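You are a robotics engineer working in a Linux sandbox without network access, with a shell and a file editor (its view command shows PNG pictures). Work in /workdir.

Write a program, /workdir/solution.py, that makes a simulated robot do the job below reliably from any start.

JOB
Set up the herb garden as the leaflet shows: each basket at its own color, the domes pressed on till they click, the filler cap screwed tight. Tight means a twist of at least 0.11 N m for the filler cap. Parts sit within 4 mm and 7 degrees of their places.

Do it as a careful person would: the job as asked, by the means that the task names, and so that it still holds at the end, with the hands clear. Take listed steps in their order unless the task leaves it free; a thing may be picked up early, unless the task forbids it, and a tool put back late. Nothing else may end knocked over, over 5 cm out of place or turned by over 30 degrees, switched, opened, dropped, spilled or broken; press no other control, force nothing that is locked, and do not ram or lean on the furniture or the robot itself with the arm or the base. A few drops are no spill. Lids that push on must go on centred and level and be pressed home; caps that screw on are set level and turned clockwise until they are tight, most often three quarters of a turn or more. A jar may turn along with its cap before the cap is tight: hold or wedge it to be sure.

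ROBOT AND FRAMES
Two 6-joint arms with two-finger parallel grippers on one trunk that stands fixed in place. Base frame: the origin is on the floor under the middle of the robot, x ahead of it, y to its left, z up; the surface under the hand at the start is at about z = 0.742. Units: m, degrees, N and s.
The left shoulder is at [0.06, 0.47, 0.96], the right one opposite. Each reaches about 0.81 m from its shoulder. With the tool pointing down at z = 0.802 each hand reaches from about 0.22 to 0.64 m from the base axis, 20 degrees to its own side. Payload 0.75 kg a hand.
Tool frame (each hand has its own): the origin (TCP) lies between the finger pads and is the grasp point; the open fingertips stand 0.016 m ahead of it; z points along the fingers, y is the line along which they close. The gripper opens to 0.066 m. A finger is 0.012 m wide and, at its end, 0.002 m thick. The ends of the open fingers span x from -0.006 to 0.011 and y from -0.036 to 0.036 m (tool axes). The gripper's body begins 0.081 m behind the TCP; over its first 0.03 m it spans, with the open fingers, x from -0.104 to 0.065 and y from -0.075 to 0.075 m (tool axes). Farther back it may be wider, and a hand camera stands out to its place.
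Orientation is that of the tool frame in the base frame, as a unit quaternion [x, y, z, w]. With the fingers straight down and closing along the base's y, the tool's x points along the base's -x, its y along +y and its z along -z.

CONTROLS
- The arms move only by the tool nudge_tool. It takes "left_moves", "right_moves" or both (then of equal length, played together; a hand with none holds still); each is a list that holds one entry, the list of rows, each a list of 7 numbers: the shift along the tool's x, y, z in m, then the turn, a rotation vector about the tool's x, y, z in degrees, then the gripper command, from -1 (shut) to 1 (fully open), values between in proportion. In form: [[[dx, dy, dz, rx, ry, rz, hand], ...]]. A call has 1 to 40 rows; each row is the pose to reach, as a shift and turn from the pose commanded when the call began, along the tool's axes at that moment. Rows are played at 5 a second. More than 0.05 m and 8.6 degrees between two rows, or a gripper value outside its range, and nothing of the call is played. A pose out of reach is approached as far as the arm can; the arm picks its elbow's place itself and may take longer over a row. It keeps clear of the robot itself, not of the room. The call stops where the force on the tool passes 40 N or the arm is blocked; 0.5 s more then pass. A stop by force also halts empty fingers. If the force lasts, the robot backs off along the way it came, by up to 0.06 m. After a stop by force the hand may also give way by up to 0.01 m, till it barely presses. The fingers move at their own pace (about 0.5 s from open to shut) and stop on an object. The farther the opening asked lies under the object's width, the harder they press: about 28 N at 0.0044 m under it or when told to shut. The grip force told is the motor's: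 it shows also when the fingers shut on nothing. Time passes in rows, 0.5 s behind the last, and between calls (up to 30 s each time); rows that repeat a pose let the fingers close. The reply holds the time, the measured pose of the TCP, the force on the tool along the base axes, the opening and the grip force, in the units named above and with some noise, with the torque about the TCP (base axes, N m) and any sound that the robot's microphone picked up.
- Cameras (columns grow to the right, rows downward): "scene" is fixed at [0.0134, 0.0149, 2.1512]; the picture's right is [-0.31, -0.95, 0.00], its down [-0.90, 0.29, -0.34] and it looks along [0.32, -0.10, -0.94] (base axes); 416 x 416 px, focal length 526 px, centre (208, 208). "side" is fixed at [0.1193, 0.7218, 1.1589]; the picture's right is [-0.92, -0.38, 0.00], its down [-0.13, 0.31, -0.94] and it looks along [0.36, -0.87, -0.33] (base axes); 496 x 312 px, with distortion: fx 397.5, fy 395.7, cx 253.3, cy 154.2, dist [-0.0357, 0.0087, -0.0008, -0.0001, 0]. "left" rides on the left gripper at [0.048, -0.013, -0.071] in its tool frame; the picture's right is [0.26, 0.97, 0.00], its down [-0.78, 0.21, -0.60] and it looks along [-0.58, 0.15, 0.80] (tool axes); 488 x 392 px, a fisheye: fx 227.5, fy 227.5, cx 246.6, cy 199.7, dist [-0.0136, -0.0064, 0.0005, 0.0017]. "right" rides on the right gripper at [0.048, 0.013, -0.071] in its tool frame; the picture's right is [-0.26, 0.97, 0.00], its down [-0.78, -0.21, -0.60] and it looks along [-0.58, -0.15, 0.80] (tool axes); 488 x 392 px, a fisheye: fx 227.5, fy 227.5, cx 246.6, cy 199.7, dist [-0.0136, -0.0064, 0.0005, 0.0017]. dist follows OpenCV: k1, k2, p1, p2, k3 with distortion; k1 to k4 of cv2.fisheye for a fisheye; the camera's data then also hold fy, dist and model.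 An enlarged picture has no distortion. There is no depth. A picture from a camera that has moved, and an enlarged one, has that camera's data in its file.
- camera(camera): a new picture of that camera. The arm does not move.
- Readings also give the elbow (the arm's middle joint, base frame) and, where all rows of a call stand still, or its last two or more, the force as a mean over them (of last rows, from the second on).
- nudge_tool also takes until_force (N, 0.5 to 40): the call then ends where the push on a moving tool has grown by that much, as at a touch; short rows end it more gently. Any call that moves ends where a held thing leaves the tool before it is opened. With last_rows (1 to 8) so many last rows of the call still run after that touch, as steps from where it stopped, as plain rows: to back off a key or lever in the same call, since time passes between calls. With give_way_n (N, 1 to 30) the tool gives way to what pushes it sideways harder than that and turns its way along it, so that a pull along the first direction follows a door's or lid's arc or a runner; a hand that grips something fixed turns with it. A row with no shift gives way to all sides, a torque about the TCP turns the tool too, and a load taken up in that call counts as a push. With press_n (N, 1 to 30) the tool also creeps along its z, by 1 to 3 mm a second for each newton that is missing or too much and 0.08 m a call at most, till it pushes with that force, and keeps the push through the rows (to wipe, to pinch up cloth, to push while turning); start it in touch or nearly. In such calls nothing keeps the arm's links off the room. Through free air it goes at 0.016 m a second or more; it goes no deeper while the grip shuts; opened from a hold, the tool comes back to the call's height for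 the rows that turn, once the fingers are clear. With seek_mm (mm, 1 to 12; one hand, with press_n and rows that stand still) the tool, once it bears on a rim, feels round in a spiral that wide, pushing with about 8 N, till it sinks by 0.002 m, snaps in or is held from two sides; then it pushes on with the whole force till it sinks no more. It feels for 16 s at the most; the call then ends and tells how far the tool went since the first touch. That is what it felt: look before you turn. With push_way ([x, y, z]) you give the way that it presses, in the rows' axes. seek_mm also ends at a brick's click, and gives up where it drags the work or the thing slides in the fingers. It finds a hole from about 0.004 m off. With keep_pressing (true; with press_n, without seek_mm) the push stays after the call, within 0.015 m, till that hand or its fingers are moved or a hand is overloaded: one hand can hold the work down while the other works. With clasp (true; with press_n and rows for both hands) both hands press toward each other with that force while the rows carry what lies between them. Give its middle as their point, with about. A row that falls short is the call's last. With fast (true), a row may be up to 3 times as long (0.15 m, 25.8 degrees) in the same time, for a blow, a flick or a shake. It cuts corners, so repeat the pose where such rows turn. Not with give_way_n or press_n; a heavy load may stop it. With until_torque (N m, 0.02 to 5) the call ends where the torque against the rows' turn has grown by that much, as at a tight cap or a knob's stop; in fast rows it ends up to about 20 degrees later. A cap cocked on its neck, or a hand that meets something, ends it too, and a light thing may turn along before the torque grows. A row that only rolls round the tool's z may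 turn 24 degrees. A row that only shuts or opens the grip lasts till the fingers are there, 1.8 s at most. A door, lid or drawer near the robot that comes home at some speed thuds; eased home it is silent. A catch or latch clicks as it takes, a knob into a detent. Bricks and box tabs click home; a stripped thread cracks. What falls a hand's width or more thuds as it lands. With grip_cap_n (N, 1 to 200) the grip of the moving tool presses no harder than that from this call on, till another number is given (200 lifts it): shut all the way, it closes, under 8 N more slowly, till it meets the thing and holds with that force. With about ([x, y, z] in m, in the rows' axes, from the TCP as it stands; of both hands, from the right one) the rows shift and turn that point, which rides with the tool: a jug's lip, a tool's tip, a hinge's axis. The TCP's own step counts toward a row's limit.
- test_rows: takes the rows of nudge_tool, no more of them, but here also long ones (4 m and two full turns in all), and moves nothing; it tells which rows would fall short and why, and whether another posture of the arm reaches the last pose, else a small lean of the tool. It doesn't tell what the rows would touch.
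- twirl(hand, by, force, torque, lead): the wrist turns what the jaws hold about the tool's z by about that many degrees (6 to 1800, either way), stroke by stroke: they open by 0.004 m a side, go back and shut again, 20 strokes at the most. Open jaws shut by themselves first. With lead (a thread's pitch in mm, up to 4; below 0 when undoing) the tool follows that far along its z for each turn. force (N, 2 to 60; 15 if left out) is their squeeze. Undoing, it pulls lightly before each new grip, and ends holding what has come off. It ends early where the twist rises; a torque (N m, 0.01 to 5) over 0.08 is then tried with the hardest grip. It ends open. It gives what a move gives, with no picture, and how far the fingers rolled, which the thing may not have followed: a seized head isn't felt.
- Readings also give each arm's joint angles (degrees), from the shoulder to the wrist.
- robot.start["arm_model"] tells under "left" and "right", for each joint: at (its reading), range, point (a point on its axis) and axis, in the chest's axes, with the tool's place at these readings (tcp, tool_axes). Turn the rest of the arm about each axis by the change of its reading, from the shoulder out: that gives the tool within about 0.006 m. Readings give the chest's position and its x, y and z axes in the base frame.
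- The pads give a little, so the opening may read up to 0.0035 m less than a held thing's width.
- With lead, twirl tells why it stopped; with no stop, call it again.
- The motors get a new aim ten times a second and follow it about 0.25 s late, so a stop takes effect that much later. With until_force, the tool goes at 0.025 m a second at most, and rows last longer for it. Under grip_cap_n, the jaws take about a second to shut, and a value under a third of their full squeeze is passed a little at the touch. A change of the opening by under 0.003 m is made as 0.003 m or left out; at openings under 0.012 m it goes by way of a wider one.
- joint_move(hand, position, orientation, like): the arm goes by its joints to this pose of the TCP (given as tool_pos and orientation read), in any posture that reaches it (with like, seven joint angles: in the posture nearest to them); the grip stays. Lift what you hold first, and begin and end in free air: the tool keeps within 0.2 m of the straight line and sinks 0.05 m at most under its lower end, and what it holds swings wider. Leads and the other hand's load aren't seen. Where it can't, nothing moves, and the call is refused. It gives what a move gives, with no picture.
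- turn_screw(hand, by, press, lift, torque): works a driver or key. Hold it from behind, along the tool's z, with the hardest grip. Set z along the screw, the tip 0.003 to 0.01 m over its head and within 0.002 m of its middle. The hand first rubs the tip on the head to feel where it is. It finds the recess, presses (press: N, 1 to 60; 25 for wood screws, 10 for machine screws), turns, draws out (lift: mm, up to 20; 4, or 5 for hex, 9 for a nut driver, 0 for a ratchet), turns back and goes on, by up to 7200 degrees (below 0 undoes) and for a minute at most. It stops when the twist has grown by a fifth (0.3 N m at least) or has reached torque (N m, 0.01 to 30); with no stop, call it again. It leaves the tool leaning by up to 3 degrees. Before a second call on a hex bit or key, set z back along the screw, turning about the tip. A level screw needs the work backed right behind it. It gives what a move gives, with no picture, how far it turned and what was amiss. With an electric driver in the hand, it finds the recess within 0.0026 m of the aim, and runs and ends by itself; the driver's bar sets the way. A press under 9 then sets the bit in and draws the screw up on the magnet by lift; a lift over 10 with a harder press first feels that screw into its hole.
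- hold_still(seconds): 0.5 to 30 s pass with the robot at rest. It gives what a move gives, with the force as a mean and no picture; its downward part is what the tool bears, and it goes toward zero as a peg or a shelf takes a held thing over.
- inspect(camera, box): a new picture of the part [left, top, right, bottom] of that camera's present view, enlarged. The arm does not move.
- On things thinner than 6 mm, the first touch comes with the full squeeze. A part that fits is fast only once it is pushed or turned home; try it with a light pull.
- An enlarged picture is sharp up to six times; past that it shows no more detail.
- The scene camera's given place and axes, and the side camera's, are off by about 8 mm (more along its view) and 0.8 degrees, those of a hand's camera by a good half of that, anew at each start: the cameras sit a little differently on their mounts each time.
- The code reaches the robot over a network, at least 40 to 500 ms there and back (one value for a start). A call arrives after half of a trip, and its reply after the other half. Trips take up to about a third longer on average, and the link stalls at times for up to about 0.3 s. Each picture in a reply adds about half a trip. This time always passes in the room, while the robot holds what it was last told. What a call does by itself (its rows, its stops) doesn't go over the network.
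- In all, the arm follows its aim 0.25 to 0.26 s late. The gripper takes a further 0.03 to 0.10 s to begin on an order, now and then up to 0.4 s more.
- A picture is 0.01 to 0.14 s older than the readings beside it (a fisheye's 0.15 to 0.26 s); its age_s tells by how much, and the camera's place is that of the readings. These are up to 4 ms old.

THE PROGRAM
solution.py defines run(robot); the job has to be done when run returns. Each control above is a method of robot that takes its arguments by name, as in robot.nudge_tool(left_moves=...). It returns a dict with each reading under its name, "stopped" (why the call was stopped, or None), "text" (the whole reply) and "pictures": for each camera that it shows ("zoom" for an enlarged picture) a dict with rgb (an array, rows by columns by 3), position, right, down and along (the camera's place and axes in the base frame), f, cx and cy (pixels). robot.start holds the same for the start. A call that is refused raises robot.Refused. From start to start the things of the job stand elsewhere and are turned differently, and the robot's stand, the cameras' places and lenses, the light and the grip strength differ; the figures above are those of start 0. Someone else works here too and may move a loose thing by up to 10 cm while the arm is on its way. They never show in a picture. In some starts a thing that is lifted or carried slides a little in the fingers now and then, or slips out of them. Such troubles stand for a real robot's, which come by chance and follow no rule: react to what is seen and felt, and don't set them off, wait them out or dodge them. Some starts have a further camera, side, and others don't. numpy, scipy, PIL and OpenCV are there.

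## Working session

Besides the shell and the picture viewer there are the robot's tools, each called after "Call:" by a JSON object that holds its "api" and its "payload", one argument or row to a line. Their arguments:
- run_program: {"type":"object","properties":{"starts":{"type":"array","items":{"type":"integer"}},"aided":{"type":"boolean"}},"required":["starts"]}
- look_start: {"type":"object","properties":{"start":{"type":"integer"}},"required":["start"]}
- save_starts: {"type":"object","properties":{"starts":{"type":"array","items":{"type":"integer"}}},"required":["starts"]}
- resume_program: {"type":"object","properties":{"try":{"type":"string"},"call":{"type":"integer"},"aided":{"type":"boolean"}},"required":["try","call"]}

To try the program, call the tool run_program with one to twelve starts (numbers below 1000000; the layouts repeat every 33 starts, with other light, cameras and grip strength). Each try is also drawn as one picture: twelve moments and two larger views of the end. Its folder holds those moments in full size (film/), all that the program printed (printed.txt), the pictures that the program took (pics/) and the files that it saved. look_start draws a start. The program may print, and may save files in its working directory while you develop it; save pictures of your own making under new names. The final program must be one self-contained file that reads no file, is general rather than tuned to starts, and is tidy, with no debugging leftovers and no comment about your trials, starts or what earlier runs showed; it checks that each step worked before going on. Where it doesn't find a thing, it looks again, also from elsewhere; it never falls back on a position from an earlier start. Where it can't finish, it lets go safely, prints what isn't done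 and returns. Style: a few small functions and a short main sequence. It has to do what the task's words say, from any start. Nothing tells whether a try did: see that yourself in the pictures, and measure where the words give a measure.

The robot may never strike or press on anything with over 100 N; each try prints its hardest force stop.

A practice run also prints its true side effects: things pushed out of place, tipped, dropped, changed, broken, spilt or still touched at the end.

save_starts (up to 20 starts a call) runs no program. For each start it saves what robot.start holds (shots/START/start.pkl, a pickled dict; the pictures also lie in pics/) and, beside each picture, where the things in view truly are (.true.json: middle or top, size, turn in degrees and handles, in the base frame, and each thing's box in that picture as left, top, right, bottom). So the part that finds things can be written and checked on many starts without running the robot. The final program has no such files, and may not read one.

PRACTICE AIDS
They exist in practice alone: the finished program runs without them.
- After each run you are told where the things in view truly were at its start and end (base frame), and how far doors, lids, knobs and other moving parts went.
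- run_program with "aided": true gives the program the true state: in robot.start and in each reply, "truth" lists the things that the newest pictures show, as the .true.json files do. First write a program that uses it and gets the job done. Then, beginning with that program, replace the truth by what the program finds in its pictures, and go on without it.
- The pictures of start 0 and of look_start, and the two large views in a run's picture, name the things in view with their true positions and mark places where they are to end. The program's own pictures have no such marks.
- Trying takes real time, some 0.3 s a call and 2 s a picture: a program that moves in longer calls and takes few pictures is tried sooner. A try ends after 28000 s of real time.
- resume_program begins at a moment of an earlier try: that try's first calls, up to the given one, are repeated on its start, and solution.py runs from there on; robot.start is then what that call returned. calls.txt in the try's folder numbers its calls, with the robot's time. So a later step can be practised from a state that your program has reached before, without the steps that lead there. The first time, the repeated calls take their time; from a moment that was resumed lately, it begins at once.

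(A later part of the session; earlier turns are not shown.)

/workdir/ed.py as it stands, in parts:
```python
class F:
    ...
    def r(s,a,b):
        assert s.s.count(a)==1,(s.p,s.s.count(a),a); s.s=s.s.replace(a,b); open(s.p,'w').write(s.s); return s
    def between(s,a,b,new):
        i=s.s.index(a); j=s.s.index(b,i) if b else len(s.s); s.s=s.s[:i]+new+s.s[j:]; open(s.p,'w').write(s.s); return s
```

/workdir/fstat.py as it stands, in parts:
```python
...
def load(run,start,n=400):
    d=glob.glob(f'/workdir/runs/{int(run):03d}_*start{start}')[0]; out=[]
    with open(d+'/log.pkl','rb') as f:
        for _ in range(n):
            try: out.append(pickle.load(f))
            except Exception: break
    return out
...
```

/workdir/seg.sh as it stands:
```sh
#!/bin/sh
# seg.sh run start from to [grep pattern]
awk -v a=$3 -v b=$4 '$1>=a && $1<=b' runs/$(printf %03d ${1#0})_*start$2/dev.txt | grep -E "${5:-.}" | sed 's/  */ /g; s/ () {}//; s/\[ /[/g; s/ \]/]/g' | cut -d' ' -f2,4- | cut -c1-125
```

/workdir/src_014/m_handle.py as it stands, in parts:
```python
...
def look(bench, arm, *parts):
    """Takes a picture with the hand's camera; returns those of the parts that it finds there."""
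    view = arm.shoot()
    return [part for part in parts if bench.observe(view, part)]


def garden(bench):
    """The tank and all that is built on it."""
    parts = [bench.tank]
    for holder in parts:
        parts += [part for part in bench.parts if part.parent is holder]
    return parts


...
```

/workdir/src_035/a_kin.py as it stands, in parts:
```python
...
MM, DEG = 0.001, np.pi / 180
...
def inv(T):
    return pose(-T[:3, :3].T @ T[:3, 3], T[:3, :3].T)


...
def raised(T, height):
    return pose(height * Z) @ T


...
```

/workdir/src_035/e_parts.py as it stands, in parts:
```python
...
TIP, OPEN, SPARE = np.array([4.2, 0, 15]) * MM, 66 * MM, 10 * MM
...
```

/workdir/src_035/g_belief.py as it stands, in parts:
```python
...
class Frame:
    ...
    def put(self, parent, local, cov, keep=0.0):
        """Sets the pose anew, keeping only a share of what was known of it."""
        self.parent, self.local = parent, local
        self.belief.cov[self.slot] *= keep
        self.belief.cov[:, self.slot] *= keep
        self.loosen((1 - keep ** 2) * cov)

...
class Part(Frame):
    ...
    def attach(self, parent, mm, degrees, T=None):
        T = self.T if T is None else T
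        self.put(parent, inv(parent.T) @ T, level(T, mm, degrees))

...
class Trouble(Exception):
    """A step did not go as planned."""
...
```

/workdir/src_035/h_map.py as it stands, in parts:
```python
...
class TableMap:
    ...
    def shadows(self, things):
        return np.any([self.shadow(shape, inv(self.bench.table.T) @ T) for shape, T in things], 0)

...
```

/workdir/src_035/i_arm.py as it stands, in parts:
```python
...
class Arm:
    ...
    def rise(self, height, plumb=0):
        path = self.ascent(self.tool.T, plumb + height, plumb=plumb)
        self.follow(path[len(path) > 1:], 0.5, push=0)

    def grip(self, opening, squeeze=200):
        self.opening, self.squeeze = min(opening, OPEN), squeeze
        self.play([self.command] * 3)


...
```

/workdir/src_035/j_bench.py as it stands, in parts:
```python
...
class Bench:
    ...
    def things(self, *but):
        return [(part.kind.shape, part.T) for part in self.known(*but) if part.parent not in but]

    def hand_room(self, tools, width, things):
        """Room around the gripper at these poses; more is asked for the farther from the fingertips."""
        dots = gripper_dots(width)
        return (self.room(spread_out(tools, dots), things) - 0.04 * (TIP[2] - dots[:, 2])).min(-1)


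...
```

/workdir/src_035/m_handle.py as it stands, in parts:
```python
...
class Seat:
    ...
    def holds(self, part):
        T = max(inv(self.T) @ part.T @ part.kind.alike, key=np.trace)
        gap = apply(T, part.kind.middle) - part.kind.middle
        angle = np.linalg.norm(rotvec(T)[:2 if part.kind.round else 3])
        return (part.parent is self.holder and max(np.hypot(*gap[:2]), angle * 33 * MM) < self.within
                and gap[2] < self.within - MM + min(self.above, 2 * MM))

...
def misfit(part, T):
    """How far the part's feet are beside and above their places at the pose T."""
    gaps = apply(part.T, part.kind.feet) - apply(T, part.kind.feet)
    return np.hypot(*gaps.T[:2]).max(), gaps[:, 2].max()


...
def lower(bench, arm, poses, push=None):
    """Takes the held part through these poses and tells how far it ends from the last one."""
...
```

```bash
cd /workdir && cat src/k_plan.py && sed -n 95,185p src/g_belief.py
```

```text
# ---------------------------------------------------------------- choosing grips and ways

def strain(arm, tools):
    """How awkward these tool poses are for the arm; infinite where it cannot work there."""
    waist, shoulder, elbow, forearm, wrist, roll = np.moveaxis(arm.aim(tools), -1, 0) / DEG
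    able = ((np.abs(waist) < 120) & (shoulder < 69.7) & (elbow > 25) & (elbow < 165) & (np.abs(forearm) < 140)
            & (wrist > 18) & (wrist < 120) & (np.abs(roll) < 163))
    cost = ((np.maximum(60 - elbow, 0) / 12) ** 2 + (np.maximum(40 - wrist, 0) / 15) ** 2
            + (np.maximum(shoulder - 63, 0) / 3) ** 2 + (forearm / 100) ** 2 + (roll / 200) ** 2)
    return np.where(able, cost, np.inf)


def hold_costs(bench, tools, rise):
    """Cost for each arm of working at these tool poses and of rising from them."""
    tilt = np.arccos(np.clip(-tools[..., 2, 2], -1, 1)) / DEG
    sight = np.arccos(np.clip(-tools[..., 2, :3] @ (-0.58, 0, 0.8), -1, 1)) / DEG
    cost = 6 * np.tanh((tilt / 50) ** 2) + (np.maximum(sight - 65, 0) / 12) ** 2
    return np.array([cost + (strain(arm, tools) + strain(arm, raised(tools, rise))) / 2 for arm in bench.arms])


def options(bench, part, T, rise, grips=None, obstacles=()):
    """Tool poses, by grip and turn, for the part at the pose T, and their costs for each arm."""
    grips = grips or part.kind.grips
    tools = T @ part.kind.alike @ np.array([grip.T for grip in grips])[:, None]
    costs, things = hold_costs(bench, tools, rise), bench.things(part) + list(obstacles)
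    for i, grip in enumerate(grips):
        able = np.isfinite(costs[:, i]).any(0)
        if able.any():
            room = bench.hand_room(tools[i, able], grip.width + SPARE, things)
            costs[:, i, able] += np.where(room > -4 * MM, 4 * np.exp(-room.clip(-4 * MM) / (3 * MM)), np.inf)
            costs[:, i] += grip.cost + part.tried.count(grip)
    return tools, costs


def cheapest(costs):
    return np.unravel_index(costs.argmin(), costs.shape)


def stopovers(bench, part):
    """Poses where the part could be put down for a new grip: on the table, the deck also on the tank's rim."""
    inside = cv2.erode(bench.top * ~bench.clutter, np.ones((21, 21)))
    poses = [T @ part.kind.rests[0] for T in turns(1 if part.kind.round else 16)]
    places = np.array([pose((x, y, 0)) for x in np.arange(0.24, 0.62, 0.025) for y in np.arange(-0.5, 0.45, 0.025)])
    poses = (places[:, None] @ poses).reshape(-1, 4, 4)
    poses = list(bench.table.T @ poses[covers(inside, spread_out(poses, 0.8 * part.kind.shape.dots[::13])).all(1)])
    if part is bench.deck:
        poses += [bench.tank.T @ pose((x * MM, 0, RIM * MM), turn * DEG * Z)
                  for x in range(-105, 106, 15) for turn in (-30, -15, 0, 15, 30) if abs(x) > 15]
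    return np.array(poses)


def overhang(part):
    """How far a part has to be drawn out from under the robot's base plate before it can be lifted."""
    return max(BASE_PLATE.corners()[:, 0].max() + 0.012 - apply(part.T, part.kind.shape.corners())[:, 0].min(), 0)


def plan(bench, part, goal):
    """Arm, grip and the tool's pose on the part for taking it, and a stopover if that grip cannot bring it to its goal."""
    tools, taking = options(bench, part, part.T, 0.03)
    taking = np.maximum(taking, hold_costs(bench, pose(overhang(part) * X) @ tools, 0.03))
    leaving = options(bench, part, goal, part.kind.depth + 0.01)[1].min(2)
    costs, stop = taking + leaving[..., None], None
    if costs.min() > 9:
        poses = stopovers(bench, part)
        holds = part.kind.alike[::3 if part.kind.round else 1] @ np.array([grip.T for grip in part.kind.grips])[:, None]
        between = np.array([hold_costs(bench, poses[:, None] @ hold, 0.03).min(2) for hold in holds]).transpose(2, 1, 0)
        rough = (taking.min(2) + between).min((1, 2)) + (between + leaving).min((1, 2))
        free = (poses[i] for i in np.argsort(rough) if rough[i] + 5 < costs.min() and has_room(bench, part, poses[i]))
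        for T in islice(free, 12 if part.kind.round else 60):
            between = options(bench, part, T, 0.03)[1].min(2)
            total = taking + between[..., None] + (between + leaving).min() + 5
            if total.min() < costs.min():
                costs, stop = total, T
    if np.isinf(costs.min()):
        part.missed.append(part.T)
        raise Trouble('no grip reaches both the part and its place')
    arm, grip, turn = cheapest(costs)
    return bench.arms[arm], part.kind.grips[grip], inv(part.T) @ tools[grip, turn], stop


def free_place(bench, arm):
    """A pose on the table at which the arm can put down what it holds, within easy reach."""
    part, index = arm.load, bench.arms.index(arm)
    poses = stopovers(bench, part)
    costs = hold_costs(bench, poses[:, None] @ part.kind.alike @ arm.hold.T, 0.03)[index].min(1)
    costs += 50 * np.maximum(np.linalg.norm((poses - arm.foot)[:, :2, 3], axis=1) - 0.45, 0)
    for T in poses[np.argsort(costs)[:np.isfinite(costs).sum()]]:
        if has_room(bench, part, T) and np.isfinite(options(bench, part, T, 0.03, arm.holds())[1][index].min()):
            return T
    raise Trouble('there is no place to put it down')


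def has_room(bench, part, T):
    shape, things = part.kind.shape, bench.things(part) + [(BASE_PLATE, pose(-0.05 * Z))]
    if T[2, 3] > bench.table.T[2, 3] + 0.05:
        return True
    return all(min(other.distance(apply(inv(U) @ T, shape.dots)).min(), shape.distance(apply(inv(T) @ U, other.dots)).min())
               > 0.012 for other, U in things)


def way_room(bench, arm, path):
    tools, things = np.array([arm.reached(q) for q in path]), bench.things(arm.load)
    room = bench.hand_room(tools, max(arm.width, arm.opening), things)
    if arm.load:
        room = np.minimum(room, bench.room(spread_out(tools @ arm.load.local, arm.load.kind.shape.dots), things).min(1))
    return room


def finely(path):
    """A path of joint readings in small steps, without its first point."""
    return np.vstack([np.linspace(a, b, int(np.abs(a - b).max() / (2 * DEG) + 1.999))[1:] for a, b in zip(path, path[1:])])


def travel(bench, arm, goal):
    """Takes the tool through free air to a pose: up, across and down, and slowly where room is short."""
    start, best = arm.tool.T, (np.inf, None)
    for height, span in product((0, 0.03, 0.06, 0.1, 0.15, 0.2), (0.588, 0.5, 0.42)):
        up, down = [arm.ascent(T, max(start[2, 3], goal[2, 3]) + height - T[2, 3], span) for T in (start, goal)]
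        path = finely(np.vstack([up, down[::-1]]))
        if len(path) == 0:
            return
        room, places = way_room(bench, arm, np.vstack([up[0], path])), np.array([arm.reached(q) for q in path])
        ends = [gap + 0.5 * np.linalg.norm((places - T)[:, :2, 3], axis=1) - 2 * MM
                for gap, T in ((room[0], start), (room[-1], goal))]
        lack = (np.minimum(np.min(ends, 0), 0.025) - room[1:]).max() + 4 * max(min(room[0], room[-1], 3 * MM) - room.min(), 0)
        best = min(best, (lack, path), key=itemgetter(0))
        if lack < 0:
            break
    if best[0] > 0.02:
        raise Trouble('there is no free way')
    arm.follow(best[1], 1 if best[0] < 0 else 0.4)


def parked(arm):
    return np.linalg.norm((arm.tool.T - arm.home)[:3, 3]) < 0.03


def call_up(bench, arm):
    """Clears the way for this arm."""
    for other in bench.arms:
        if other is not arm and not parked(other):
            travel(bench, other, other.home)
    def __init__(self, belief, name, kind, colour):
        self.name, self.kind, self.colour = name, kind, colour
        self.tried, self.missed, self.lost_at = [], [], None
        super().__init__(belief, None, pose(), spread(0, 0))

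    @property
    def located(self):
        return self.parent.located if isinstance(self.parent, Part) else self.parent is not None

    @property
    def middle(self):
        return apply(self.T, self.kind.middle)

    @property
    def toppled(self):
        return self.T[2, :3] @ self.kind.rests[0][2, :3] < 0.9

    def loosen(self, cov):
        free = np.r_[np.ones(5), not self.kind.round]
        super().loosen(cov * free * free[:, None])

    def attach(self, parent, mm, degrees, T=None):
        T = self.T if T is None else T
        self.put(parent, inv(parent.T) @ T, level(T, mm, degrees))

    def forget(self):
        self.put(None, pose(), spread(0, 0))

    def lose(self):
        self.lost_at = self.middle if self.located else self.lost_at
        self.forget()

    def surprise(self, wary):
        """How much speaks against the part being found at its present pose."""
        again = sum(np.linalg.norm((T - self.T)[:3, 3]) < 0.015 and T[2, :3] @ self.T[2, :3] > 0.9 for T in self.missed)
        far = 0.25 if self.lost_at is None else min(0.1 + np.linalg.norm(self.middle - self.lost_at), 0.4)
        return wary * far + 0.1 * self.toppled + 0.2 * min(again, 2)

    def jolt(self):
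        """How the part may move unnoticed: by sliding on the table, in the fingers or in its seat."""
        if not self.parent.parent:
            return level(self.T, (5, 5, 0.2), (0.2, 0.2, 4))
        if isinstance(self.parent, Part):
            return spread((1.5, 1.5, 3), 3)
        A = carry(inv(self.local) @ pose(TIP))
        return A @ spread((3, 0.5, 4), (4, 12, 4)) @ A.T + level(self.T, (0, 0, 3.5), 0)

    def slide(self, mm, degrees):
        """Allows for the part having slid on what it stands on."""
        self.loosen(level(self.T, (mm, mm, 0), (0, 0, degrees)))


class Trouble(Exception):
    """A step did not go as planned."""


class Link:
    """Calls the robot's controls and counts the clicks that it hears."""

    def __init__(self, robot):
        self.robot, self.start, self.clicks = robot, robot.start, 0

    def call(self, control, **arguments):
        try:
            reply = getattr(self.robot, control)(**arguments)
        except self.robot.Refused as refusal:
            raise Trouble(refusal) from refusal
        self.clicks += any(sound in reply['text'] for sound in ('click', 'snap'))
        return reply


class Camera(Frame):
    def __init__(self, link, name, belief, parent, local, cov):
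        super().__init__(belief, parent, local, cov)
        self.link, self.name, self.fingers = link, name, Shape()

    def shoot(self):
        self.whole = View(self.link.call('camera', camera=self.name)['pictures'][self.name], self)
        return self.whole

    def zoom(self, middle, half):
        """An enlarged picture of a square of the last whole one."""
        size = self.whole.size
        half = np.clip(half, size[0] / 12, size.min() / 2)
        middle = np.clip(middle, half, size - half)
        reply = self.link.call('inspect', camera=self.name, box=np.r_[middle - half, middle + half].astype(int).tolist())
        return View(reply['pictures']['zoom'], self, self.whole)
```

```bash
cd /workdir && cat src/dev.py && cat build.sh xr.py && ./seg.sh 035 79 255 290 | cut -c1-200 | head -80
```

```text
import pickle as _pickle, time as _time
np.set_printoptions(precision=2, suppress=True, linewidth=220)
_LOG = open('dev.txt', 'w', buffering=1); _NOW = {'t': 0, 'n': 0, 'p': 0}
def log(*a): print('%4d %4.0f p%d' % (_NOW['n'], _NOW['t'], _NOW['p']), *a, file=_LOG)
class Recorder:
    """dev only: logs every call and reply"""
    def __init__(self, robot):
        self._r = robot; self.start = robot.start; self.Refused = robot.Refused
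        self._f = open('log.pkl', 'wb')
        _pickle.dump(('start', {}, robot.start), self._f)
    def __getattr__(self, name):
        def call(**kw):
            r = getattr(self._r, name)(**kw)
            _NOW['n'] += 1; _NOW['t'] = r.get('t', _NOW['t']); _NOW['p'] += bool(r.get('pictures')); _NOW['r'] = r
            if r.get('truth'): _NOW['truth'] = r['truth']
            _pickle.dump((name, kw, r), self._f); self._f.flush()
            if not r.get('pictures'):
                for l in r['text'].split('\n'):
                    if l and not l.startswith(('t:', 'left_', 'right_', 'chest', 'left joints', 'right joints')): log('   TEXT', l)
            return r
        return call
_U6 = np.array([MM] * 3 + [DEG] * 3); _FITS = open('fits.pkl', 'wb')
def _wrap(owner, name, after):
    f = owner[name] if isinstance(owner, dict) else getattr(owner, name)
    def g(*a, **k):
        r = f(*a, **k); after(r, *a, **k); return r
    owner.__setitem__(name, g) if isinstance(owner, dict) else setattr(owner, name, g)
_accept = Bench.accept
def _acc(bench, r, *a):
    name = getattr(r.frame, 'name', '-')
    if r.count:
        log('   fit', r.view.camera.name, name, '%.2f' % r.share, r.count, 'm %.2f' % r.merit, (twist(inv(r.frame.T) @ r.view.T @ r.T) / _U6).round(1))
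        _pickle.dump((r.view.number, name, r.share, r.pixels, r.found), _FITS); _FITS.flush()
    return _accept(bench, r, *a)
Bench.accept = _acc
_wrap(View, '__init__', lambda r, v, *a: setattr(v, 'number', _NOW['p']))
_wrap(Arm, 'line', lambda r, arm, T, *a, **k: log('   line', arm.name, 'miss', (arm.tool.T - T)[:3, 3] / MM, rotvec(arm.tool.T @ inv(T)) / DEG, 'F', _NOW['r'][arm.name + '_wrist_force'], 'w %.1f' % (arm.width / MM), k.get('push', a)))
_wrap(globals(), 'travel', lambda r, b, arm, T: log('   travel', arm.name, T[:3, 3], 'miss', (arm.tool.T - T)[:3, 3] / MM, 'q', (arm.joints.read / DEG).round()))
_wrap(globals(), 'plan', lambda r, b, part, goal: log('PLAN', part.name, part.T[:2, 3], r[0].name, 'tilt %.0f' % (np.arctan2(-(part.T @ r[2])[2, 0], -(part.T @ r[2])[2, 2]) / DEG), 'width', r[1].width, 'stop', None if r[3] is None else r[3][:2, 3]))
_wrap(globals(), 'bring', lambda r, b, arm, seat: _NOW.update(seat=seat))
_wrap(globals(), 'lower', lambda r, b, arm, P, *a: log(' LOWER %.0f' % ((apply(P[-1], arm.load.kind.feet) - apply(_NOW['seat'].T, arm.load.kind.feet))[:, 2].mean() / MM), 'beside %.1f above %.1f' % (r[0] / MM, misfit(arm.load, _NOW['seat'].T)[1] / MM), (twist(inv(_NOW['seat'].T) @ arm.load.T) / _U6).round(1), a))
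_wrap(globals(), 'install', lambda r, b, part, seat: r and log('PLACED', part.name, (twist(inv(seat.T) @ part.T) / _U6).round(1)))
_wrap(Trouble, '__init__', lambda r, t, *a: log('TROUBLE', *a))
_wrap(Arm, 'follow', lambda r, arm, *a, **k: k.get('push') == 4 and log('   twist %.2f F' % arm.torque, _NOW['r'][arm.name + '_wrist_force'], 'z %.1f w %.1f' % (arm.tool.T[2, 3] / MM, arm.width / MM)))
_wrap(globals(), 'stroke', lambda r, arm, cap, *a: log(' STROKE', np.int32(r), (twist(cap.local) / _U6).round(1)))
_wrap(globals(), 'label_colours', lambda r, b: log('LABELS', r))
_wrap(globals(), 'find_again', lambda r, b, part, *a: log('FOUND', part.name, getattr(part.parent, 'name', 'table'), part.middle, part.T[2, :3]))
_wrap(Arm, 'grip', lambda r, arm, *a: log('   grip', a, 'w %.1f' % (arm.width / MM), _NOW['r'][arm.name + '_grasp_force']))
def _state(r, b, *a):
    for arm in b.arms: log('ARM', arm.name, arm.joints.zero / DEG, np.sqrt(np.diag(b.belief.cov)[arm.joints.slot]) / DEG, twist(inv(arm.foot) @ arm.shoulder.T) / _U6)
    log('table', twist(b.table.T) / _U6, 'missing', [p.name for p in b.parts if not p.parent])
    _pickle.dump([(p.name, p.T if p.parent else None) for p in b.parts], open('found.pkl', 'wb'))
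_wrap(globals(), 'look_around', _state)
_OBS = open('obs.pkl', 'wb'); _ob = Bench.observe
def _observe(b, view, part):
    d = dict(p=view.number, part=b.parts.index(part), name=part.name, cam=view.camera.name, held=any(a.load is part for a in b.arms), doubt=b.doubt(view, part), jolt=part.jolt(), guess=inv(view.T) @ part.T,
             width=([round(a.width / MM) for a in b.arms if a.camera is view.camera] + [66])[0], local=view.camera.local.copy())
    ok = _ob(b, view, part); d.update(ok=ok, poses=[np.float32(inv(view.T) @ p.T) if p.located else None for p in b.parts], camT=view.T); _pickle.dump(d, _OBS); _OBS.flush(); return ok
Bench.observe = _observe
import copy as _copy
_STATES = open('states.pkl', 'wb')
def _save(b):
    F = b.belief.frames; plain = lambda o: {k: _copy.deepcopy(v) for k, v in vars(o).items() if isinstance(v, (np.ndarray, float, int))}
    _pickle.dump((_NOW['n'], dict(frames=[(F.index(f.parent) if f.parent else None, plain(f)) for f in F], cov=b.belief.cov,
                 arms=[plain(a) for a in b.arms], top=np.packbits(b.top), clutter=np.packbits(b.clutter))), _STATES); _STATES.flush()
def _load(robot, folder, call):
    start = robot.start; robot.start = _pickle.load(open(folder + '/log.pkl', 'rb'))[2]
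    b = Bench(robot); F = b.belief.frames; f = open(folder + '/states.pkl', 'rb'); n = -1
    while n != call: n, s = _pickle.load(f)
    for fr, (p, d) in zip(F, s['frames']): vars(fr).update(d); fr.parent = None if p is None else F[p]
    for a, d in zip(b.arms, s['arms']): vars(a).update({k: v for k, v in d.items() if k == 'command' or np.shape(v) == np.shape(getattr(a, k, None))})
    b.belief.cov = s['cov']; b.top = np.unpackbits(s['top']).reshape(b.top.shape)
    b.clutter = np.unpackbits(s.get('clutter', 0 * s['top'])).reshape(b.top.shape) > 0
    return b
_attempt0 = attempt
def attempt(work, bench, *a):
    _save(bench); log('STEP', a[0].name); return _attempt0(work, bench, *a)
_run = run
def run(robot):
    t = _time.process_time()
    try: _run(Recorder(robot))
    finally: log('END cpu %.0f' % (_time.process_time() - t))
#!/bin/sh
cd /workdir; if [ "$1" = dev ]; then cat src/[a-y]_*.py src/dev.py $2 > solution.py; else cat src/[a-y]_*.py > solution.py; fi; python3 -m py_compile solution.py; wc -l solution.py

import glob as _glob
def _which(robot):
    for d in sorted(_glob.glob('/workdir/runs/*_start*'))[::-1]:
        try: calls = open(d + '/calls.txt').readlines(); lines = [l for l in open(d + '/dev.txt') if ' STEP ' in l]
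        except Exception: continue
        if not _glob.glob(d + '/found.pkl'): continue
        for l in lines:
            w = l.split()
            if abs(float(calls[int(w[0]) - 1].split()[1]) - robot.start['t']) < 0.051:
                s = _pickle.load(open(d + '/log.pkl', 'rb'))[2]
                if np.allclose(s['chest position'], robot.start.get('chest position', s['chest position']), atol=2e-3): return d, int(w[0]), w[4]
def _run(robot):
    d, call, name = _which(robot); print(d, call, name); bench = _load(robot, d, call); count = _COUNT
    try:
        for part, seat in steps(bench):
            if part.parent is not seat.holder or (part is bench.deck and count < _COUNT):
                attempt(install, bench, part, seat); count -= 1
                if not count: break
    except Trouble as t: print('Stopped', t)
    withdraw(bench)
255 p95 fit right tank 0.95 54 m 1.33 [-0.1 0.3 -0.3 0. -0.1 0.1]
255 p95 fit right deck 0.95 94 m 1.81 [0.3 0.2 -0.1 -0. 0. -0.1]
255 p95 fit right orange basket 0.90 102 m 1.45 [0.3 0.1 0.3 0.3 -0.4 -0.]
255 p95 fit right purple basket 0.91 20 m 0.60 [0.2 0.1 -0. -0. 0. -0.]
255 p95 fit right filler cap 0.97 63 m 1.25 [0.1 -0.1 -0.1 -0. 0. -0.]
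255 p95 PLACED orange basket [0.7 -0.6 0.3 0. -0. -0.2]
255 p95 STEP sponge
255 p95 PLAN sponge [0.61 -0.05] right tilt 30 width 0.023600000000000003 stop None
256 p95 travel right [0.6 -0.06 0.86] miss [-2.49 0.39 -1.77] q [37. 57. 41. 3. 52. -11.]
257 p96 fit right sponge 0.99 76 m 1.50 [-1. -0.7 -0.4 0. -0. -0.]
258 p96 line right miss [-0.96 -0.99 -2.61] [-0.3 0.62 0.01] F [-12.8, -8.9, 1.6] w 34.0 ()
259 p96 line right miss [-0.17 0.13 -1.48] [0.09 0.34 0.24] F [1.7, 1.6, 2.6] w 34.0 0
260 p97 fit right sponge 0.98 76 m 1.64 [0.1 0.1 -0.2 -0. -0. -0.]
261 p97 grip (0, 6) w 19.9 5.7
263 p98 fit right sponge 0.99 64 m 1.52 [-1.2 1. 2.6 0.1 -0. 0.]
263 p98 fit right deck 1.00 10 m 1.08 [0.1 0.1 -0. -0. -0. -0.]
264 p98 travel right [0.46 -0.04 0.91] miss [1.39 0.58 -1.15] q [41. 36. 70. 22. 54. -52.]
265 p99 fit right sponge 0.98 65 m 1.52 [0.3 -0.2 0.2 -0.2 -0. 0.]
265 p99 fit right deck 1.00 48 m 1.63 [-0.1 -0.1 -0. -0. -0.1 -0.1]
265 p99 fit right green basket 0.81 88 m 1.34 [0.3 0. 0.1 -0. 0.1 -0.]
265 p99 fit right yellow basket 0.95 33 m 1.23 [-0.2 0.1 0. -0. -0.1 0.]
266 p99 line right miss [-0.87 0.58 -0.12] [-0.04 0.09 -0.2] F [1.6, 1.4, 4.1] w 19.9 (None,)
267 p100 fit right sponge 0.98 64 m 1.50 [-0.1 0.1 -0. 0.1 0.1 0.]
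267 p100 fit right deck 1.00 50 m 1.67 [-0.2 -0.1 -0.1 0. -0.1 -0.]
267 p100 fit right green basket 0.90 78 m 1.49 [0.1 0. -0. 0. 0. -0.]
267 p100 fit right yellow basket 0.91 44 m 1.26 [-0.1 -0. 0. -0. -0. 0.]
267 p100 LOWER 51 beside 0.9 above 51.0 [-0.7 -0.4 51. 0. -0. -0.] ()
268 p100 line right miss [-0.39 -1.32 -1.31] [-0.04 -0. 0.11] F [1.0, 1.9, 3.4] w 19.9 (0,)
269 p101 fit right sponge 0.99 50 m 1.43 [1.1 -0.2 0.2 -0.1 -0.7 -1.4]
269 p101 fit right deck 1.00 51 m 1.69 [-0.1 -0.2 0.1 0. -0. -0.]
269 p101 fit right green basket 0.92 76 m 1.55 [0.1 0.1 0.1 -0. 0. -0.]
269 p101 fit right yellow basket 0.91 52 m 1.35 [-0.1 0.1 0. -0. -0. 0.]
269 p101 LOWER 41 beside 2.0 above 39.9 [2.1 -0.1 39.9 -0.1 -0.7 0.2] (0,)
270 p101 line right miss [0.34 -0.71 1.3] [0.03 -0.34 -0.14] F [1.6, 1.8, 3.0] w 19.9 (0,)
271 p102 fit right sponge 0.97 33 m 1.30 [0. -0. -0. -0. -0. -0.]
271 p102 fit right deck 1.00 47 m 1.67 [0.2 -0.2 0. 0.1 -0. -0.]
271 p102 fit right green basket 0.93 56 m 1.50 [0.3 0.8 0.1 -0.2 0. -0.]
271 p102 fit right yellow basket 0.91 55 m 1.64 [-0.1 -0.2 -0.1 0.1 -0. -0.]
271 p102 LOWER 9 beside 1.1 above 10.4 [0.3 0.5 10.4 0.3 0.1 0.1] (0,)
272 p102 grip (0.029900000000000003,) w 22.1 0.0
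274 p103 fit right deck 0.91 52 m 1.56 [0.3 -0.4 -0.2 0. -0.1 0.4]
274 p103 fit right green basket 0.38 73 m 0.37 [-0.1 -0.3 0. 0.1 -0. 0.]
274 p103 fit right yellow basket 0.90 42 m 1.30 [0.2 -0.4 -0.1 0.1 0. -0.]
274 p103 fit right sponge 0.44 36 m 0.21 [0.4 -0.5 -0.8 1. 2.4 -0.]
274 p103 TROUBLE it does not show in its place
277 p103 travel right [0.45 -0.1 0.88] miss [-1.8 2.24 -1.44] q [35. 29. 92. 38. 41. -74.]
278 p104 fit right tank 0.88 25 m 0.84 [-0.5 0. 0.1 0.1 -0.1 0.1]
278 p104 fit right deck 0.98 86 m 1.81 [0.4 -0.2 -0.1 0.1 -0.1 0.3]
278 p104 fit right blue basket 0.90 46 m 1.36 [0.1 -0. -0. -0. 0. 0.]
278 p104 fit right green basket 0.20 78 m -0.22 [-0.1 0.1 0.2 -0. -0. -0.]
278 p104 fit right yellow basket 0.86 90 m 1.56 [0.2 0. -0.1 0.1 0.1 0.]
279 p104 travel right [0.42 -0.09 0.88] miss [0.14 0.29 0.24] q [48. 22. 104. -1. 19. -0.]
280 p105 fit right tank 1.00 30 m 1.44 [0.1 0. 0.2 0.3 -0.1 0.2]
280 p105 fit right deck 0.83 107 m 1.88 [-0.2 -0.1 0.1 -0.1 -0. 0.]
280 p105 fit right blue basket 0.96 92 m 1.65 [-0.2 -0. -0.2 0. -0. 0.]
280 p105 fit right green basket 0.15 78 m -0.43 [-0.1 0.1 0.2 -0.1 -0. -0.]
280 p105 fit right yellow basket 0.90 93 m 1.55 [-0. -0.1 -0. 0. 0. 0.]
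280 p105 fit right sponge 0.32 39 m -0.19 [-0.7 -0.9 0.3 1.6 -4.1 0.]
281 p105 travel right [0.4 -0.05 0.88] miss [1.23 -0.65 1.26] q [61. 29. 91. -42. 42. 74.]
282 p106 fit right tank 1.00 35 m 1.55 [0. 0.4 -0.1 0.2 -0.2 0.2]
282 p106 fit right deck 0.79 141 m 1.83 [0.1 -0.3 0.1 -0.1 -0. 0.1]
282 p106 fit right blue basket 0.95 94 m 1.49 [-0. -0.1 -0.2 0.1 -0. 0.]
282 p106 fit right green basket 0.11 77 m -0.80 [-0. 0.1 0.2 -0.1 -0. -0.]
282 p106 fit right orange basket 0.92 39 m 0.96 [-0.1 0. -0.4 0. -0. 0.]
282 p106 fit right purple basket 0.99 92 m 1.43 [0. -0.1 -0.1 0. -0. -0.]
282 p106 fit right yellow basket 0.92 89 m 1.50 [-0.2 -0.1 -0.1 0. -0. 0.]
282 p106 fit right filler cap 0.93 56 m 1.05 [0.2 -0.2 0.2 0.1 -0. -0.]
282 p106 fit right sponge 0.34 40 m -0.08 [-0. 1.2 5.9 -4.8 -0.9 0.]
283 p106 travel right [0.21 -0.58 1.08] miss [2.79 -0.65 -0.09] q [-35. -33. 116. -2. 97. -1.]
285 p108 fit scene tank 0.99 114 m 1.57 [0.3 -0.4 -0.2 0.2 0.1 0.2]
285 p108 fit scene deck 0.99 217 m 1.98 [0.2 -0. 0.3 -0. 0. 0.1]
```

```bash
cd /workdir && grep -n "TROUBLE\|STEP dome\|FOUND" runs/035_start88/dev.txt | head -20; cat seg.sh; cat runs/035_start88/printed.txt | head
```

```text
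830: 373  696 p144 STEP dome
929: 408  756 p155 STEP dome
1024: 441  817 p165 STEP dome
1154: 475  881 p178 TROUBLE it has shifted too far in the fingers
1187: 498  911 p191 FOUND dome table [0.24 0.07 0.75] [-0.  0.  1.]
1332: 531  969 p205 TROUBLE it does not go down
1370: 552 1000 p218 FOUND dome table [ 0.42 -0.27  0.74] [-0.  0.  1.]
1479: 584 1054 p228 STEP dome
1612: 633 1154 p243 STEP dome
#!/bin/sh
# seg.sh run start from to [grep pattern]
awk -v a=$3 -v b=$4 '$1>=a && $1<=b' runs/$(printf %03d ${1#0})_*start$2/dev.txt | grep -E "${5:-.}" | sed 's/  */ /g; s/ () {}//; s/\[ /[/g; s/ \]/]/g' | cut -d' ' -f2,4- | cut -c1-125
dome: it has shifted too far in the fingers
dome: it does not go down
```

```bash
cd /workdir && awk '$1>=441 && $1<=535' runs/035_start88/dev.txt | grep -E "dome|LOWER|line|grip|TROUBLE|TEXT|PLAN" | sed 's/  */ /g; s/\[ /[/g; s/ \]/]/g' | cut -c1-125 | head -150
```

```text
 441 817 p165 fit right dome 0.99 85 m 1.15 [0.2 -0.1 -0. -0.1 0. 0.]
 441 817 p165 fit right dome 1.00 90 m 1.26 [0.2 -0.5 -1.8 -0.3 0.4 0.]
 441 817 p165 PLACED dome [-0.2 -0.2 -0.6 -0.2 0.6 0.1]
 441 817 p165 STEP dome
 441 817 p165 PLAN dome [0.59 0.24] left tilt -20 width 0.038 stop None
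 444 830 p166 fit left dome 0.85 103 m 0.91 [-1.5 1.3 -0. 0. 0. -0.]
 445 832 p166 line left miss [-0.1 0.52 0.57] [0.06 0.04 -0.13] F [1.1, 0.0, 2.6] w 47.9 ()
 446 834 p166 line left miss [-0.27 0.74 -0.64] [0.04 0.27 0.09] F [-10.8, 2.9, 2.5] w 47.9 0
 447 834 p167 fit left dome 0.90 90 m 1.16 [-0.6 -0.6 -0.3 0.1 -0.1 -0.]
 448 836 p167 grip (0, 8) w 35.8 5.5
 450 838 p168 fit left dome 0.98 80 m 1.33 [1. 0.5 0.2 1.4 2.2 0.]
 452 842 p169 fit left dome 0.93 89 m 1.39 [0.9 0.7 1.4 1.4 -1.2 -0.]
 452 842 p169 fit left dome 0.96 63 m 0.89 [-0. 0.1 0.2 -0. 0. -0.]
 452 842 p169 fit left dome 1.00 73 m 1.11 [0.2 -0.2 0.6 0. -0.6 0.]
 453 846 p169 line left miss [-0.4 0.76 0.38] [0.23 -0.11 -0.17] F [9.0, -10.6, -3.0] w 36.2 (None,)
 454 846 p170 fit left dome 0.99 101 m 1.37 [1.4 0.7 1.1 1.4 -3.4 -0.1]
 454 846 p170 fit left dome 0.94 55 m 0.90 [-0.1 0.1 0.2 0. 0. -0.]
 454 846 p170 fit left dome 1.00 66 m 1.16 [-0.1 0.1 0.2 0.1 -0.2 -0.]
 454 846 p170 LOWER 19 beside 0.1 above 20.0 [-2.3 -1.3 20. 6.5 -11.6 -0.2] ()
 455 848 p170 line left miss [1.37 0.57 1.34] [-0.12 0.05 0.53] F [-5.8, 8.6, 3.0] w 36.2 (0,)
 456 850 p170 line left miss [0.9 0.78 2.83] [-0.15 -0.11 0.25] F [-8.3, 11.7, 2.4] w 36.2 (0,)
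 457 852 p170 line left miss [1.14 -0.2 4.84] [-0.37 -0.12 0.35] F [-7.6, 10.7, 4.0] w 36.2 (0,)
 458 853 p170 line left miss [1.94 -1.14 6.97] [-0.9 -0.67 0.3] F [-8.3, 11.8, 3.4] w 36.2 (0,)
 459 853 p171 fit left dome 0.98 98 m 1.44 [0.1 0.3 0.6 0.5 -1.5 -0.]
 459 853 p171 fit left dome 0.82 54 m 0.56 [-0. 0.3 -0.2 -0. 0. -0.]
 459 853 p171 fit left dome 0.96 72 m 1.12 [0.2 0.1 0.2 0.1 -0.1 -0.]
 459 853 p171 LOWER 5 beside 2.6 above 12.5 [1.4 1.9 12.5 1. -2.3 0.2] (0,)
 463 864 p172 line left miss [1.76 2.02 0.74] [0.04 0.06 0.26] F [-8.4, 14.6, -1.0] w 36.2 (None,)
 464 864 p173 fit left dome 0.95 102 m 1.39 [-0.4 -0.2 -0.1 -0.5 0.8 0.]
 464 864 p173 fit left dome 0.78 50 m 0.54 [-0.1 0.1 0.1 -0. 0. -0.]
 464 864 p173 fit left dome 0.98 70 m 1.07 [0. 0. 0.2 0. 0. -0.]
 465 864 p174 fit right dome 0.88 29 m 0.51 [-0. 0.1 -0.2 -0.1 -0. -0.]
 465 864 p174 fit right dome 0.83 16 m 0.52 [0. 0.1 -0.3 0.1 -0. -0.]
 465 864 p174 fit right dome 0.71 95 m 0.73 [0.2 0.2 -1.1 0.1 0.2 -0.]
 465 864 p174 LOWER 19 beside 3.1 above 18.8 [-1.5 -0.9 18.8 8.2 6.1 0.3] ()
 466 868 p174 line left miss [0.92 0.34 1.59] [0.04 0.01 0.22] F [6.1, -9.7, -2.0] w 36.2 (None,)
 467 868 p175 fit left dome 0.91 102 m 1.36 [-0.3 0.1 0.7 0. 0.5 0.]
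 467 868 p175 fit left dome 0.80 49 m 0.56 [0. 0.2 -0. -0. 0. -0.]
 467 868 p175 fit left dome 0.98 68 m 1.09 [0.1 0. 0.1 -0. -0. -0.]
 468 868 p176 fit right dome 0.98 25 m 0.62 [-0. 0.1 0.3 -0. 0. -0.]
 468 868 p176 fit right dome 1.00 16 m 0.67 [-0. -0.1 -0.1 0.1 0. 0.]
 468 868 p176 fit right dome 0.74 94 m 0.74 [0.1 0.1 -0.7 -0. 0.1 -0.]
 468 868 p176 LOWER 19 beside 1.0 above 20.4 [0.5 -1.5 20.4 8.5 5.7 0.3] ()
 469 872 p176 line left miss [-0.45 -1.14 0.96] [-0.28 0.24 0.12] F [11.0, -15.8, -1.1] w 36.2 (0,)
 470 874 p176 line left miss [-2.12 -2.36 1.73] [-0.24 -0.09 0.06] F [10.6, -16.3, -1.8] w 36.2 (0,)
 471 875 p176 line left miss [-1.58 -0.63 -0.2] [-0.16 0.18 -0.15] F [-0.4, 0.2, -0.1] w 35.9 (0,)
 472 877 p176 line left miss [0.53 -1.33 2.82] [-0.44 -0.47 -0.06] F [2.2, -3.4, 1.9] w 35.9 (0,)
 473 877 p177 fit left dome 0.95 98 m 1.28 [1.4 0.5 1.8 1.4 -4.3 0.]
 473 877 p177 fit left dome 0.79 51 m 0.53 [-0. 0.2 -0.1 -0. 0. -0.]
 473 877 p177 fit left dome 0.95 69 m 1.09 [0.2 0. 0.2 -0. 0. -0.]
 474 877 p178 fit right dome 0.80 53 m 0.30 [0. 0. -0.1 -0. -0. -0.]
 474 877 p178 fit right dome 0.87 39 m 0.51 [0. -0.1 0.2 0.1 0. 0.]
 474 877 p178 fit right dome 0.84 75 m 0.98 [0.2 0.2 -1.8 0.4 -0.4 -0.]
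 474 877 p178 LOWER 5 beside 2.6 above 8.2 [2.2 0.9 8.2 2.1 -5.1 -0.1] (0,)
 475 881 p178 TROUBLE it has shifted too far in the fingers
 479 889 p179 fit left dome 0.91 95 m 1.14 [0.2 -0. -0. 0.5 -2.5 0.]
 479 889 p179 fit left dome 0.89 26 m 0.35 [-0. -0.1 -0.4 0. -0.1 0.]
 480 889 p180 fit right dome 0.85 64 m 0.70 [-0. 0.1 0.2 -0. -0. -0.]
 480 889 p180 fit right dome 0.85 81 m 1.01 [0. -0. 0.2 0. 0.1 0.]
 481 893 p180 line left miss [-0.2 -0.51 2.09] [-0.13 0.04 -0.14] F [-4.1, 6.5, 6.7] w 35.9 0
 482 894 p180 grip (0.0459,) w 45.8 0.0
 484 896 p181 fit left dome 0.92 36 m 0.61 [-0. -0.1 -0.3 0. -0. 0.]
 484 896 p181 fit left dome 0.65 15 m 0.06 [0.2 -0.1 0. 0. -0. -0.]
 484 896 p181 fit left dome 0.85 102 m 1.12 [-0.6 -0.6 -2.3 -1. 1.8 -0.]
 498 911 p191 fit scene dome 0.98 103 m 1.08 [2.4 1.1 -0.1 -0. -0. -0.]
 498 911 p191 FOUND dome table [0.24 0.07 0.75] [-0. 0. 1.]
 498 911 p191 PLAN dome [0.24 0.07] right tilt 0 width 0.038 stop None
 500 924 p192 fit right dome 0.94 103 m 1.09 [-0.2 -0.3 0.1 -0. -0. -0.]
 501 926 p192 line right miss [1.21 0.24 0.14] [-0.03 -0.04 -0.3] F [0.1, 1.8, 2.0] w 47.6 ()
 502 928 p192 line right miss [0.46 -0.25 0.15] [-0.04 -0.05 -0.21] F [1.2, 2.9, 2.2] w 47.6 0
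 503 928 p193 fit right dome 0.87 102 m 1.20 [0. -0.1 -0.1 -0.1 0. 0.]
 504 930 p193 grip (0, 8) w 35.0 6.8
 506 933 p194 fit right dome 0.84 98 m 0.92 [0.7 -1.5 1.2 0.5 0.3 0.]
 508 938 p195 fit right dome 0.91 96 m 1.21 [0.6 -0.4 0.6 -0.8 -1. -0.]
 508 938 p195 fit right dome 0.86 94 m 0.80 [-0. 0.3 0.1 -0. -0. -0.]
 508 938 p195 fit right dome 0.99 73 m 0.97 [0. 0. 0.2 -0.1 0. -0.]
 509 941 p195 line right miss [-0.48 0.13 -1.59] [0.03 0.04 0.14] F [8.8, 9.4, -2.9] w 35.8 (None,)
 510 941 p196 fit right dome 0.95 100 m 1.23 [-0.5 -0.2 1.3 0.3 5.5 0.2]
 510 941 p196 fit right dome 0.87 85 m 0.62 [0. 0.4 -0.1 -0.1 -0. -0.]
 510 941 p196 fit right dome 0.96 82 m 0.99 [0.1 0.1 0.2 -0.1 0.1 -0.]
 510 941 p196 LOWER 19 beside 1.5 above 18.8 [0.9 -3. 18.8 7.5 12.3 0.3] ()
 511 944 p196 line right miss [1.11 -0.46 0.82] [0.29 0.08 -0.09] F [-7.3, -8.7, -0.2] w 35.8 (None,)
 512 944 p197 fit right dome 0.94 100 m 1.26 [-0.1 -0. -0. -0. 0.2 -0.]
 512 944 p197 fit right dome 0.93 87 m 0.66 [0.2 0.4 -0.4 0. -0. -0.]
 512 944 p197 fit right dome 0.90 87 m 0.99 [0.1 0.1 -0. -0. 0. -0.]
 512 944 p197 LOWER 19 beside 1.0 above 20.0 [1.7 -1.1 20. 7.3 7.4 -0.2] ()
 513 946 p197 line right miss [0.62 -1.12 -1.83] [0.08 -0.05 -0.42] F [-1.0, -2.3, 1.2] w 35.8 (0,)
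 514 948 p197 line right miss [-0.89 -0.36 -0.65] [-0.27 0.26 -0.1] F [-9.3, -10.2, 1.0] w 35.8 (0,)
 515 950 p197 line right miss [-0.97 -0.19 -0.32] [-0.29 -0.03 -0.21] F [-9.6, -10.1, 1.2] w 35.8 (0,)
 516 951 p197 line right miss [0.22 -0.21 1.09] [-0.17 -0.17 -0.06] F [-9.9, -11.4, -0.2] w 35.8 (0,)
 517 951 p198 fit right dome 0.99 101 m 1.31 [0. 0. -0.2 -0. -0.7 -0.]
 517 951 p198 fit right dome 0.86 88 m 0.72 [0. 0.1 0.1 -0.1 -0. -0.]
 517 951 p198 fit right dome 0.97 102 m 1.18 [0.1 -0.1 0.1 0. -0. 0.]
 517 951 p198 LOWER 5 beside 0.2 above 6.0 [0.3 -0.4 6. 0.1 -0.8 -0.3] (0,)
 518 954 p198 line right miss [0.59 -0.68 3.29] [-0.14 -0.19 -0.38] F [6.1, 6.6, -1.6] w 35.8 (0,)
 519 954 p199 fit right dome 0.98 102 m 1.32 [0.1 0. -0.2 0. -0.9 -0.]
 519 954 p199 fit right dome 0.90 87 m 0.76 [0. -0. 0. -0. -0. 0.]
 519 954 p199 fit right dome 0.97 102 m 1.23 [0.1 -0.1 0.1 0. -0. 0.]
 519 954 p199 LOWER 2 beside 0.7 above 5.5 [0.4 0.4 5.5 0.2 -1. -0.5] (0,)
 520 956 p199 line right miss [0.84 -0.34 2.75] [-0.07 -0.12 -0.33] F [10.9, 12.4, 1.5] w 35.8 (1,)
 521 956 p200 fit right dome 0.97 101 m 1.29 [0. 0. -0.2 -0. -0.6 -0.]
 521 956 p200 fit right dome 0.90 87 m 0.72 [-0. 0. 0. -0. -0. -0.]
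 521 956 p200 fit right dome 0.96 102 m 1.20 [0.1 -0.1 0.2 0. -0.1 0.]
 521 956 p200 LOWER 2 beside 0.5 above 5.2 [0.2 0.5 5.2 -0. -0.6 -0.5] (1,)
 522 958 p200 line right miss [0.81 0.32 2.42] [-0.09 -0.08 -0.51] F [9.2, 11.2, 0.7] w 35.8 (2,)
 523 958 p201 fit right dome 0.92 103 m 1.31 [2.5 0.5 0.6 1.1 -6.5 0.2]
 523 958 p201 fit right dome 0.87 87 m 0.73 [-0. -0.1 0.1 -0. -0. 0.]
 523 958 p201 fit right dome 0.92 102 m 1.15 [0.1 -0.1 0.1 -0. -0. 0.]
 523 958 p201 LOWER 2 beside 2.1 above 5.5 [2.1 0.9 5.5 1.1 -6.5 -0.6] (2,)
 524 961 p201 line right miss [1.34 -1.81 2.37] [-0.45 -0.37 -0.61] F [8.4, 9.2, 3.0] w 35.8 (3,)
 525 961 p202 fit right dome 0.91 103 m 1.36 [0.7 0.1 0.3 0.2 -1.6 0.]
 525 961 p202 fit right dome 0.87 83 m 0.59 [0. 0.1 0.1 -0.1 -0. -0.]
 525 961 p202 fit right dome 0.94 96 m 1.11 [0.1 -0.1 0. 0. -0. 0.]
 525 961 p202 LOWER 2 beside 2.7 above 5.1 [2.4 1. 5.1 0.4 -1.9 -0.6] (3,)
 526 964 p202 line right miss [0.97 -2.09 2.32] [-0.02 -0.1 -0.53] F [5.7, 5.5, 2.4] w 35.8 (5,)
 527 964 p203 fit right dome 0.92 103 m 1.30 [0.8 0.1 0.4 0.1 -2.3 0.]
 527 964 p203 fit right dome 0.76 81 m 0.40 [0.1 0. -0.1 0. 0. -0.]
 527 964 p203 fit right dome 0.93 94 m 1.05 [0.2 -0.1 0. 0. 0. 0.]
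 527 964 p203 LOWER 2 beside 2.7 above 5.1 [2.6 0.8 5.1 0.1 -2.3 -0.6] (5,)
 528 966 p203 line right miss [0.94 -1.91 1.96] [-0.49 -0.07 -0.16] F [7.9, 8.4, 5.8] w 35.8 (8,)
 529 966 p204 fit right dome 0.89 101 m 1.25 [0.9 0. 0.6 0.1 -2.9 -0.]
 529 966 p204 fit right dome 0.74 79 m 0.31 [-0. 0.1 0.1 0. 0. -0.]
 529 966 p204 fit right dome 0.92 93 m 1.04 [0.1 -0.1 -0.1 0. -0. 0.]
 529 966 p204 LOWER 2 beside 2.7 above 4.8 [2.8 0.5 4.8 0. -3.2 -0.3] (8,)
 530 969 p204 line right miss [0.61 -1.86 1.18] [-0.19 0.05 -0.3] F [7.3, 6.8, 9.2] w 35.8 (12,)
 531 969 p205 fit right dome 0.86 102 m 1.19 [1.9 0.5 1.4 1.7 -4.6 1.2]
 531 969 p205 fit right dome 0.70 75 m 0.23 [0. 0. 0.1 0. 0. -0.]
 531 969 p205 fit right dome 0.90 89 m 0.98 [0.2 -0. -0.1 0. 0. 0.]
 531 969 p205 LOWER 2 beside 3.7 above 4.8 [3.6 0.8 4.8 1.6 -4.6 -0.4] (12,)
 531 969 p205 TROUBLE it does not go down
 535 976 p206 fit right dome 0.91 101 m 1.08 [-4.3 -0.8 -0.7 -2.1 10.3 -3.1]
 535 976 p206 fit right dome 0.99 45 m 0.45 [0. 0.2 -0.2 -0. -0. -0.]
 535 976 p206 fit right dome 0.81 66 m 0.45 [0.1 0. 0.1 -0. 0. -0.]
```

```bash
cd /workdir && cat > t.py <<'EOF'
from ed import F
m = F('m_handle')
m.between('def sink(bench, arm, seat):', 'def set_down', '''def drop_height(bench, arm, seat):
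    """How far above its seat the part is let go: higher than planned, if the fingertips come too near the holder."""
    heights, holder = seat.above * np.linspace(1, 2.2, 12), (seat.holder.kind.shape, seat.holder.T)
    tools = np.array([raised(seat.T, height) for height in heights]) @ inv(arm.load.local)
    return min(heights[bench.hand_room(tools, arm.width, [holder]) > 6 * MM], default=heights[-1])


def sink(bench, arm, seat):
    """Lowers the part home, pushing harder where it sticks; returns how far it has still to drop."""
    for push in (0, 1, 2, 3, 5, 8, 12, None):
        above, fall = misfit(arm.load, seat.T)[1], drop_height(bench, arm, seat)
        if above < fall + 2 * MM:
            return fall
        if push is None:
            raise Trouble('it does not go down')
        lower(bench, arm, raised(seat.T, max(above - 25 * arm.load.kind.play, fall))[None], push)


def release(bench, arm, holder, fall=0):
    """Lets go, draws the hand back and tells whether the part is seen where it was put."""
    arm.grip(arm.width + SPARE)
    if arm.width < min(arm.hold.width, arm.opening - 3 * MM):
        arm.grip(0, arm.load.kind.squeeze)
        raise Trouble('the fingers have no room to open')
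    part, arm.load = arm.load, None
    part.attach(holder, (1.5, 1.5, 3), 3, raised(part.T, -fall))
    arm.rise(0.04)
    return part in look(bench, arm, *garden(bench), part)


''')
m.r('''    sink(bench, arm, seat)
    if not (release(bench, arm, seat.holder, seat.above) and seat.holds(part)):''', '''    fall = sink(bench, arm, seat)
    if not (release(bench, arm, seat.holder, fall) and seat.holds(part)):''')
h = F('h_map')
h.r('''        middle = self.seen & (np.abs(flat - (0.47, 0)) < (0.2, 0.45)).all(2) & ~self.shadows(bench.things())
''', '''        middle = self.seen & (np.abs(flat - (0.47, 0)) < (0.2, 0.45)).all(2) & ~self.shadows(bench.things())
        middle = middle if middle.sum() > 500 else self.seen
''')
h.r("arm.foot[:2, 3]) < 0.8 for", "arm.foot[:2, 3]) < 0.785 for")
EOF
python3 t.py; cat ed.py; grep -n "def sink" -B8 -A25 src/m_handle.py | head -60; head -30 src/a_kin.py
```

```text
class F:
    def __init__(s,name): s.p='/workdir/src/'+name+'.py'; s.s=open(s.p).read()
    def r(s,a,b):
        assert s.s.count(a)==1,(s.p,s.s.count(a),a); s.s=s.s.replace(a,b); open(s.p,'w').write(s.s); return s
    def between(s,a,b,new):
        i=s.s.index(a); j=s.s.index(b,i) if b else len(s.s); s.s=s.s[:i]+new+s.s[j:]; open(s.p,'w').write(s.s); return s
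158-
159-def drop_height(bench, arm, seat):
160-    """How far above its seat the part is let go: higher than planned, if the fingertips come too near the holder."""
161-    heights, holder = seat.above * np.linspace(1, 2.2, 12), (seat.holder.kind.shape, seat.holder.T)
162-    tools = np.array([raised(seat.T, height) for height in heights]) @ inv(arm.load.local)
163-    return min(heights[bench.hand_room(tools, arm.width, [holder]) > 6 * MM], default=heights[-1])
164-
165-
166:def sink(bench, arm, seat):
167-    """Lowers the part home, pushing harder where it sticks; returns how far it has still to drop."""
168-    for push in (0, 1, 2, 3, 5, 8, 12, None):
169-        above, fall = misfit(arm.load, seat.T)[1], drop_height(bench, arm, seat)
170-        if above < fall + 2 * MM:
171-            return fall
172-        if push is None:
173-            raise Trouble('it does not go down')
174-        lower(bench, arm, raised(seat.T, max(above - 25 * arm.load.kind.play, fall))[None], push)
175-
176-
177-def release(bench, arm, holder, fall=0):
178-    """Lets go, draws the hand back and tells whether the part is seen where it was put."""
179-    arm.grip(arm.width + SPARE)
180-    if arm.width < min(arm.hold.width, arm.opening - 3 * MM):
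181-        arm.grip(0, arm.load.kind.squeeze)
182-        raise Trouble('the fingers have no room to open')
183-    part, arm.load = arm.load, None
184-    part.attach(holder, (1.5, 1.5, 3), 3, raised(part.T, -fall))
185-    arm.rise(0.04)
186-    return part in look(bench, arm, *garden(bench), part)
187-
188-
189-def set_down(bench, arm, T):
190-    """Puts the held part on the table at the pose T."""
191-    part = arm.load
from dataclasses import dataclass
from functools import cache, cached_property
from itertools import islice, product
from operator import itemgetter

import cv2
import numpy as np
from scipy import ndimage
from scipy.optimize import linear_sum_assignment
from scipy.spatial import ConvexHull
from scipy.spatial.transform import Rotation

MM, DEG = 0.001, np.pi / 180
X, Y, Z = np.eye(3)


# ---------------------------------------------------------------- poses

def rot(vector):
    return cv2.Rodrigues(np.asarray(vector, float))[0]


def rotvec(matrix):
    return Rotation.from_matrix(matrix[:3, :3]).as_rotvec()


def pose(place=(0, 0, 0), turn=(0, 0, 0)):
    """4 x 4 pose from a place and a rotation vector or matrix."""
    T = np.eye(4)
    T[:3, :3] = turn if np.ndim(turn) == 2 else rot(turn)
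```

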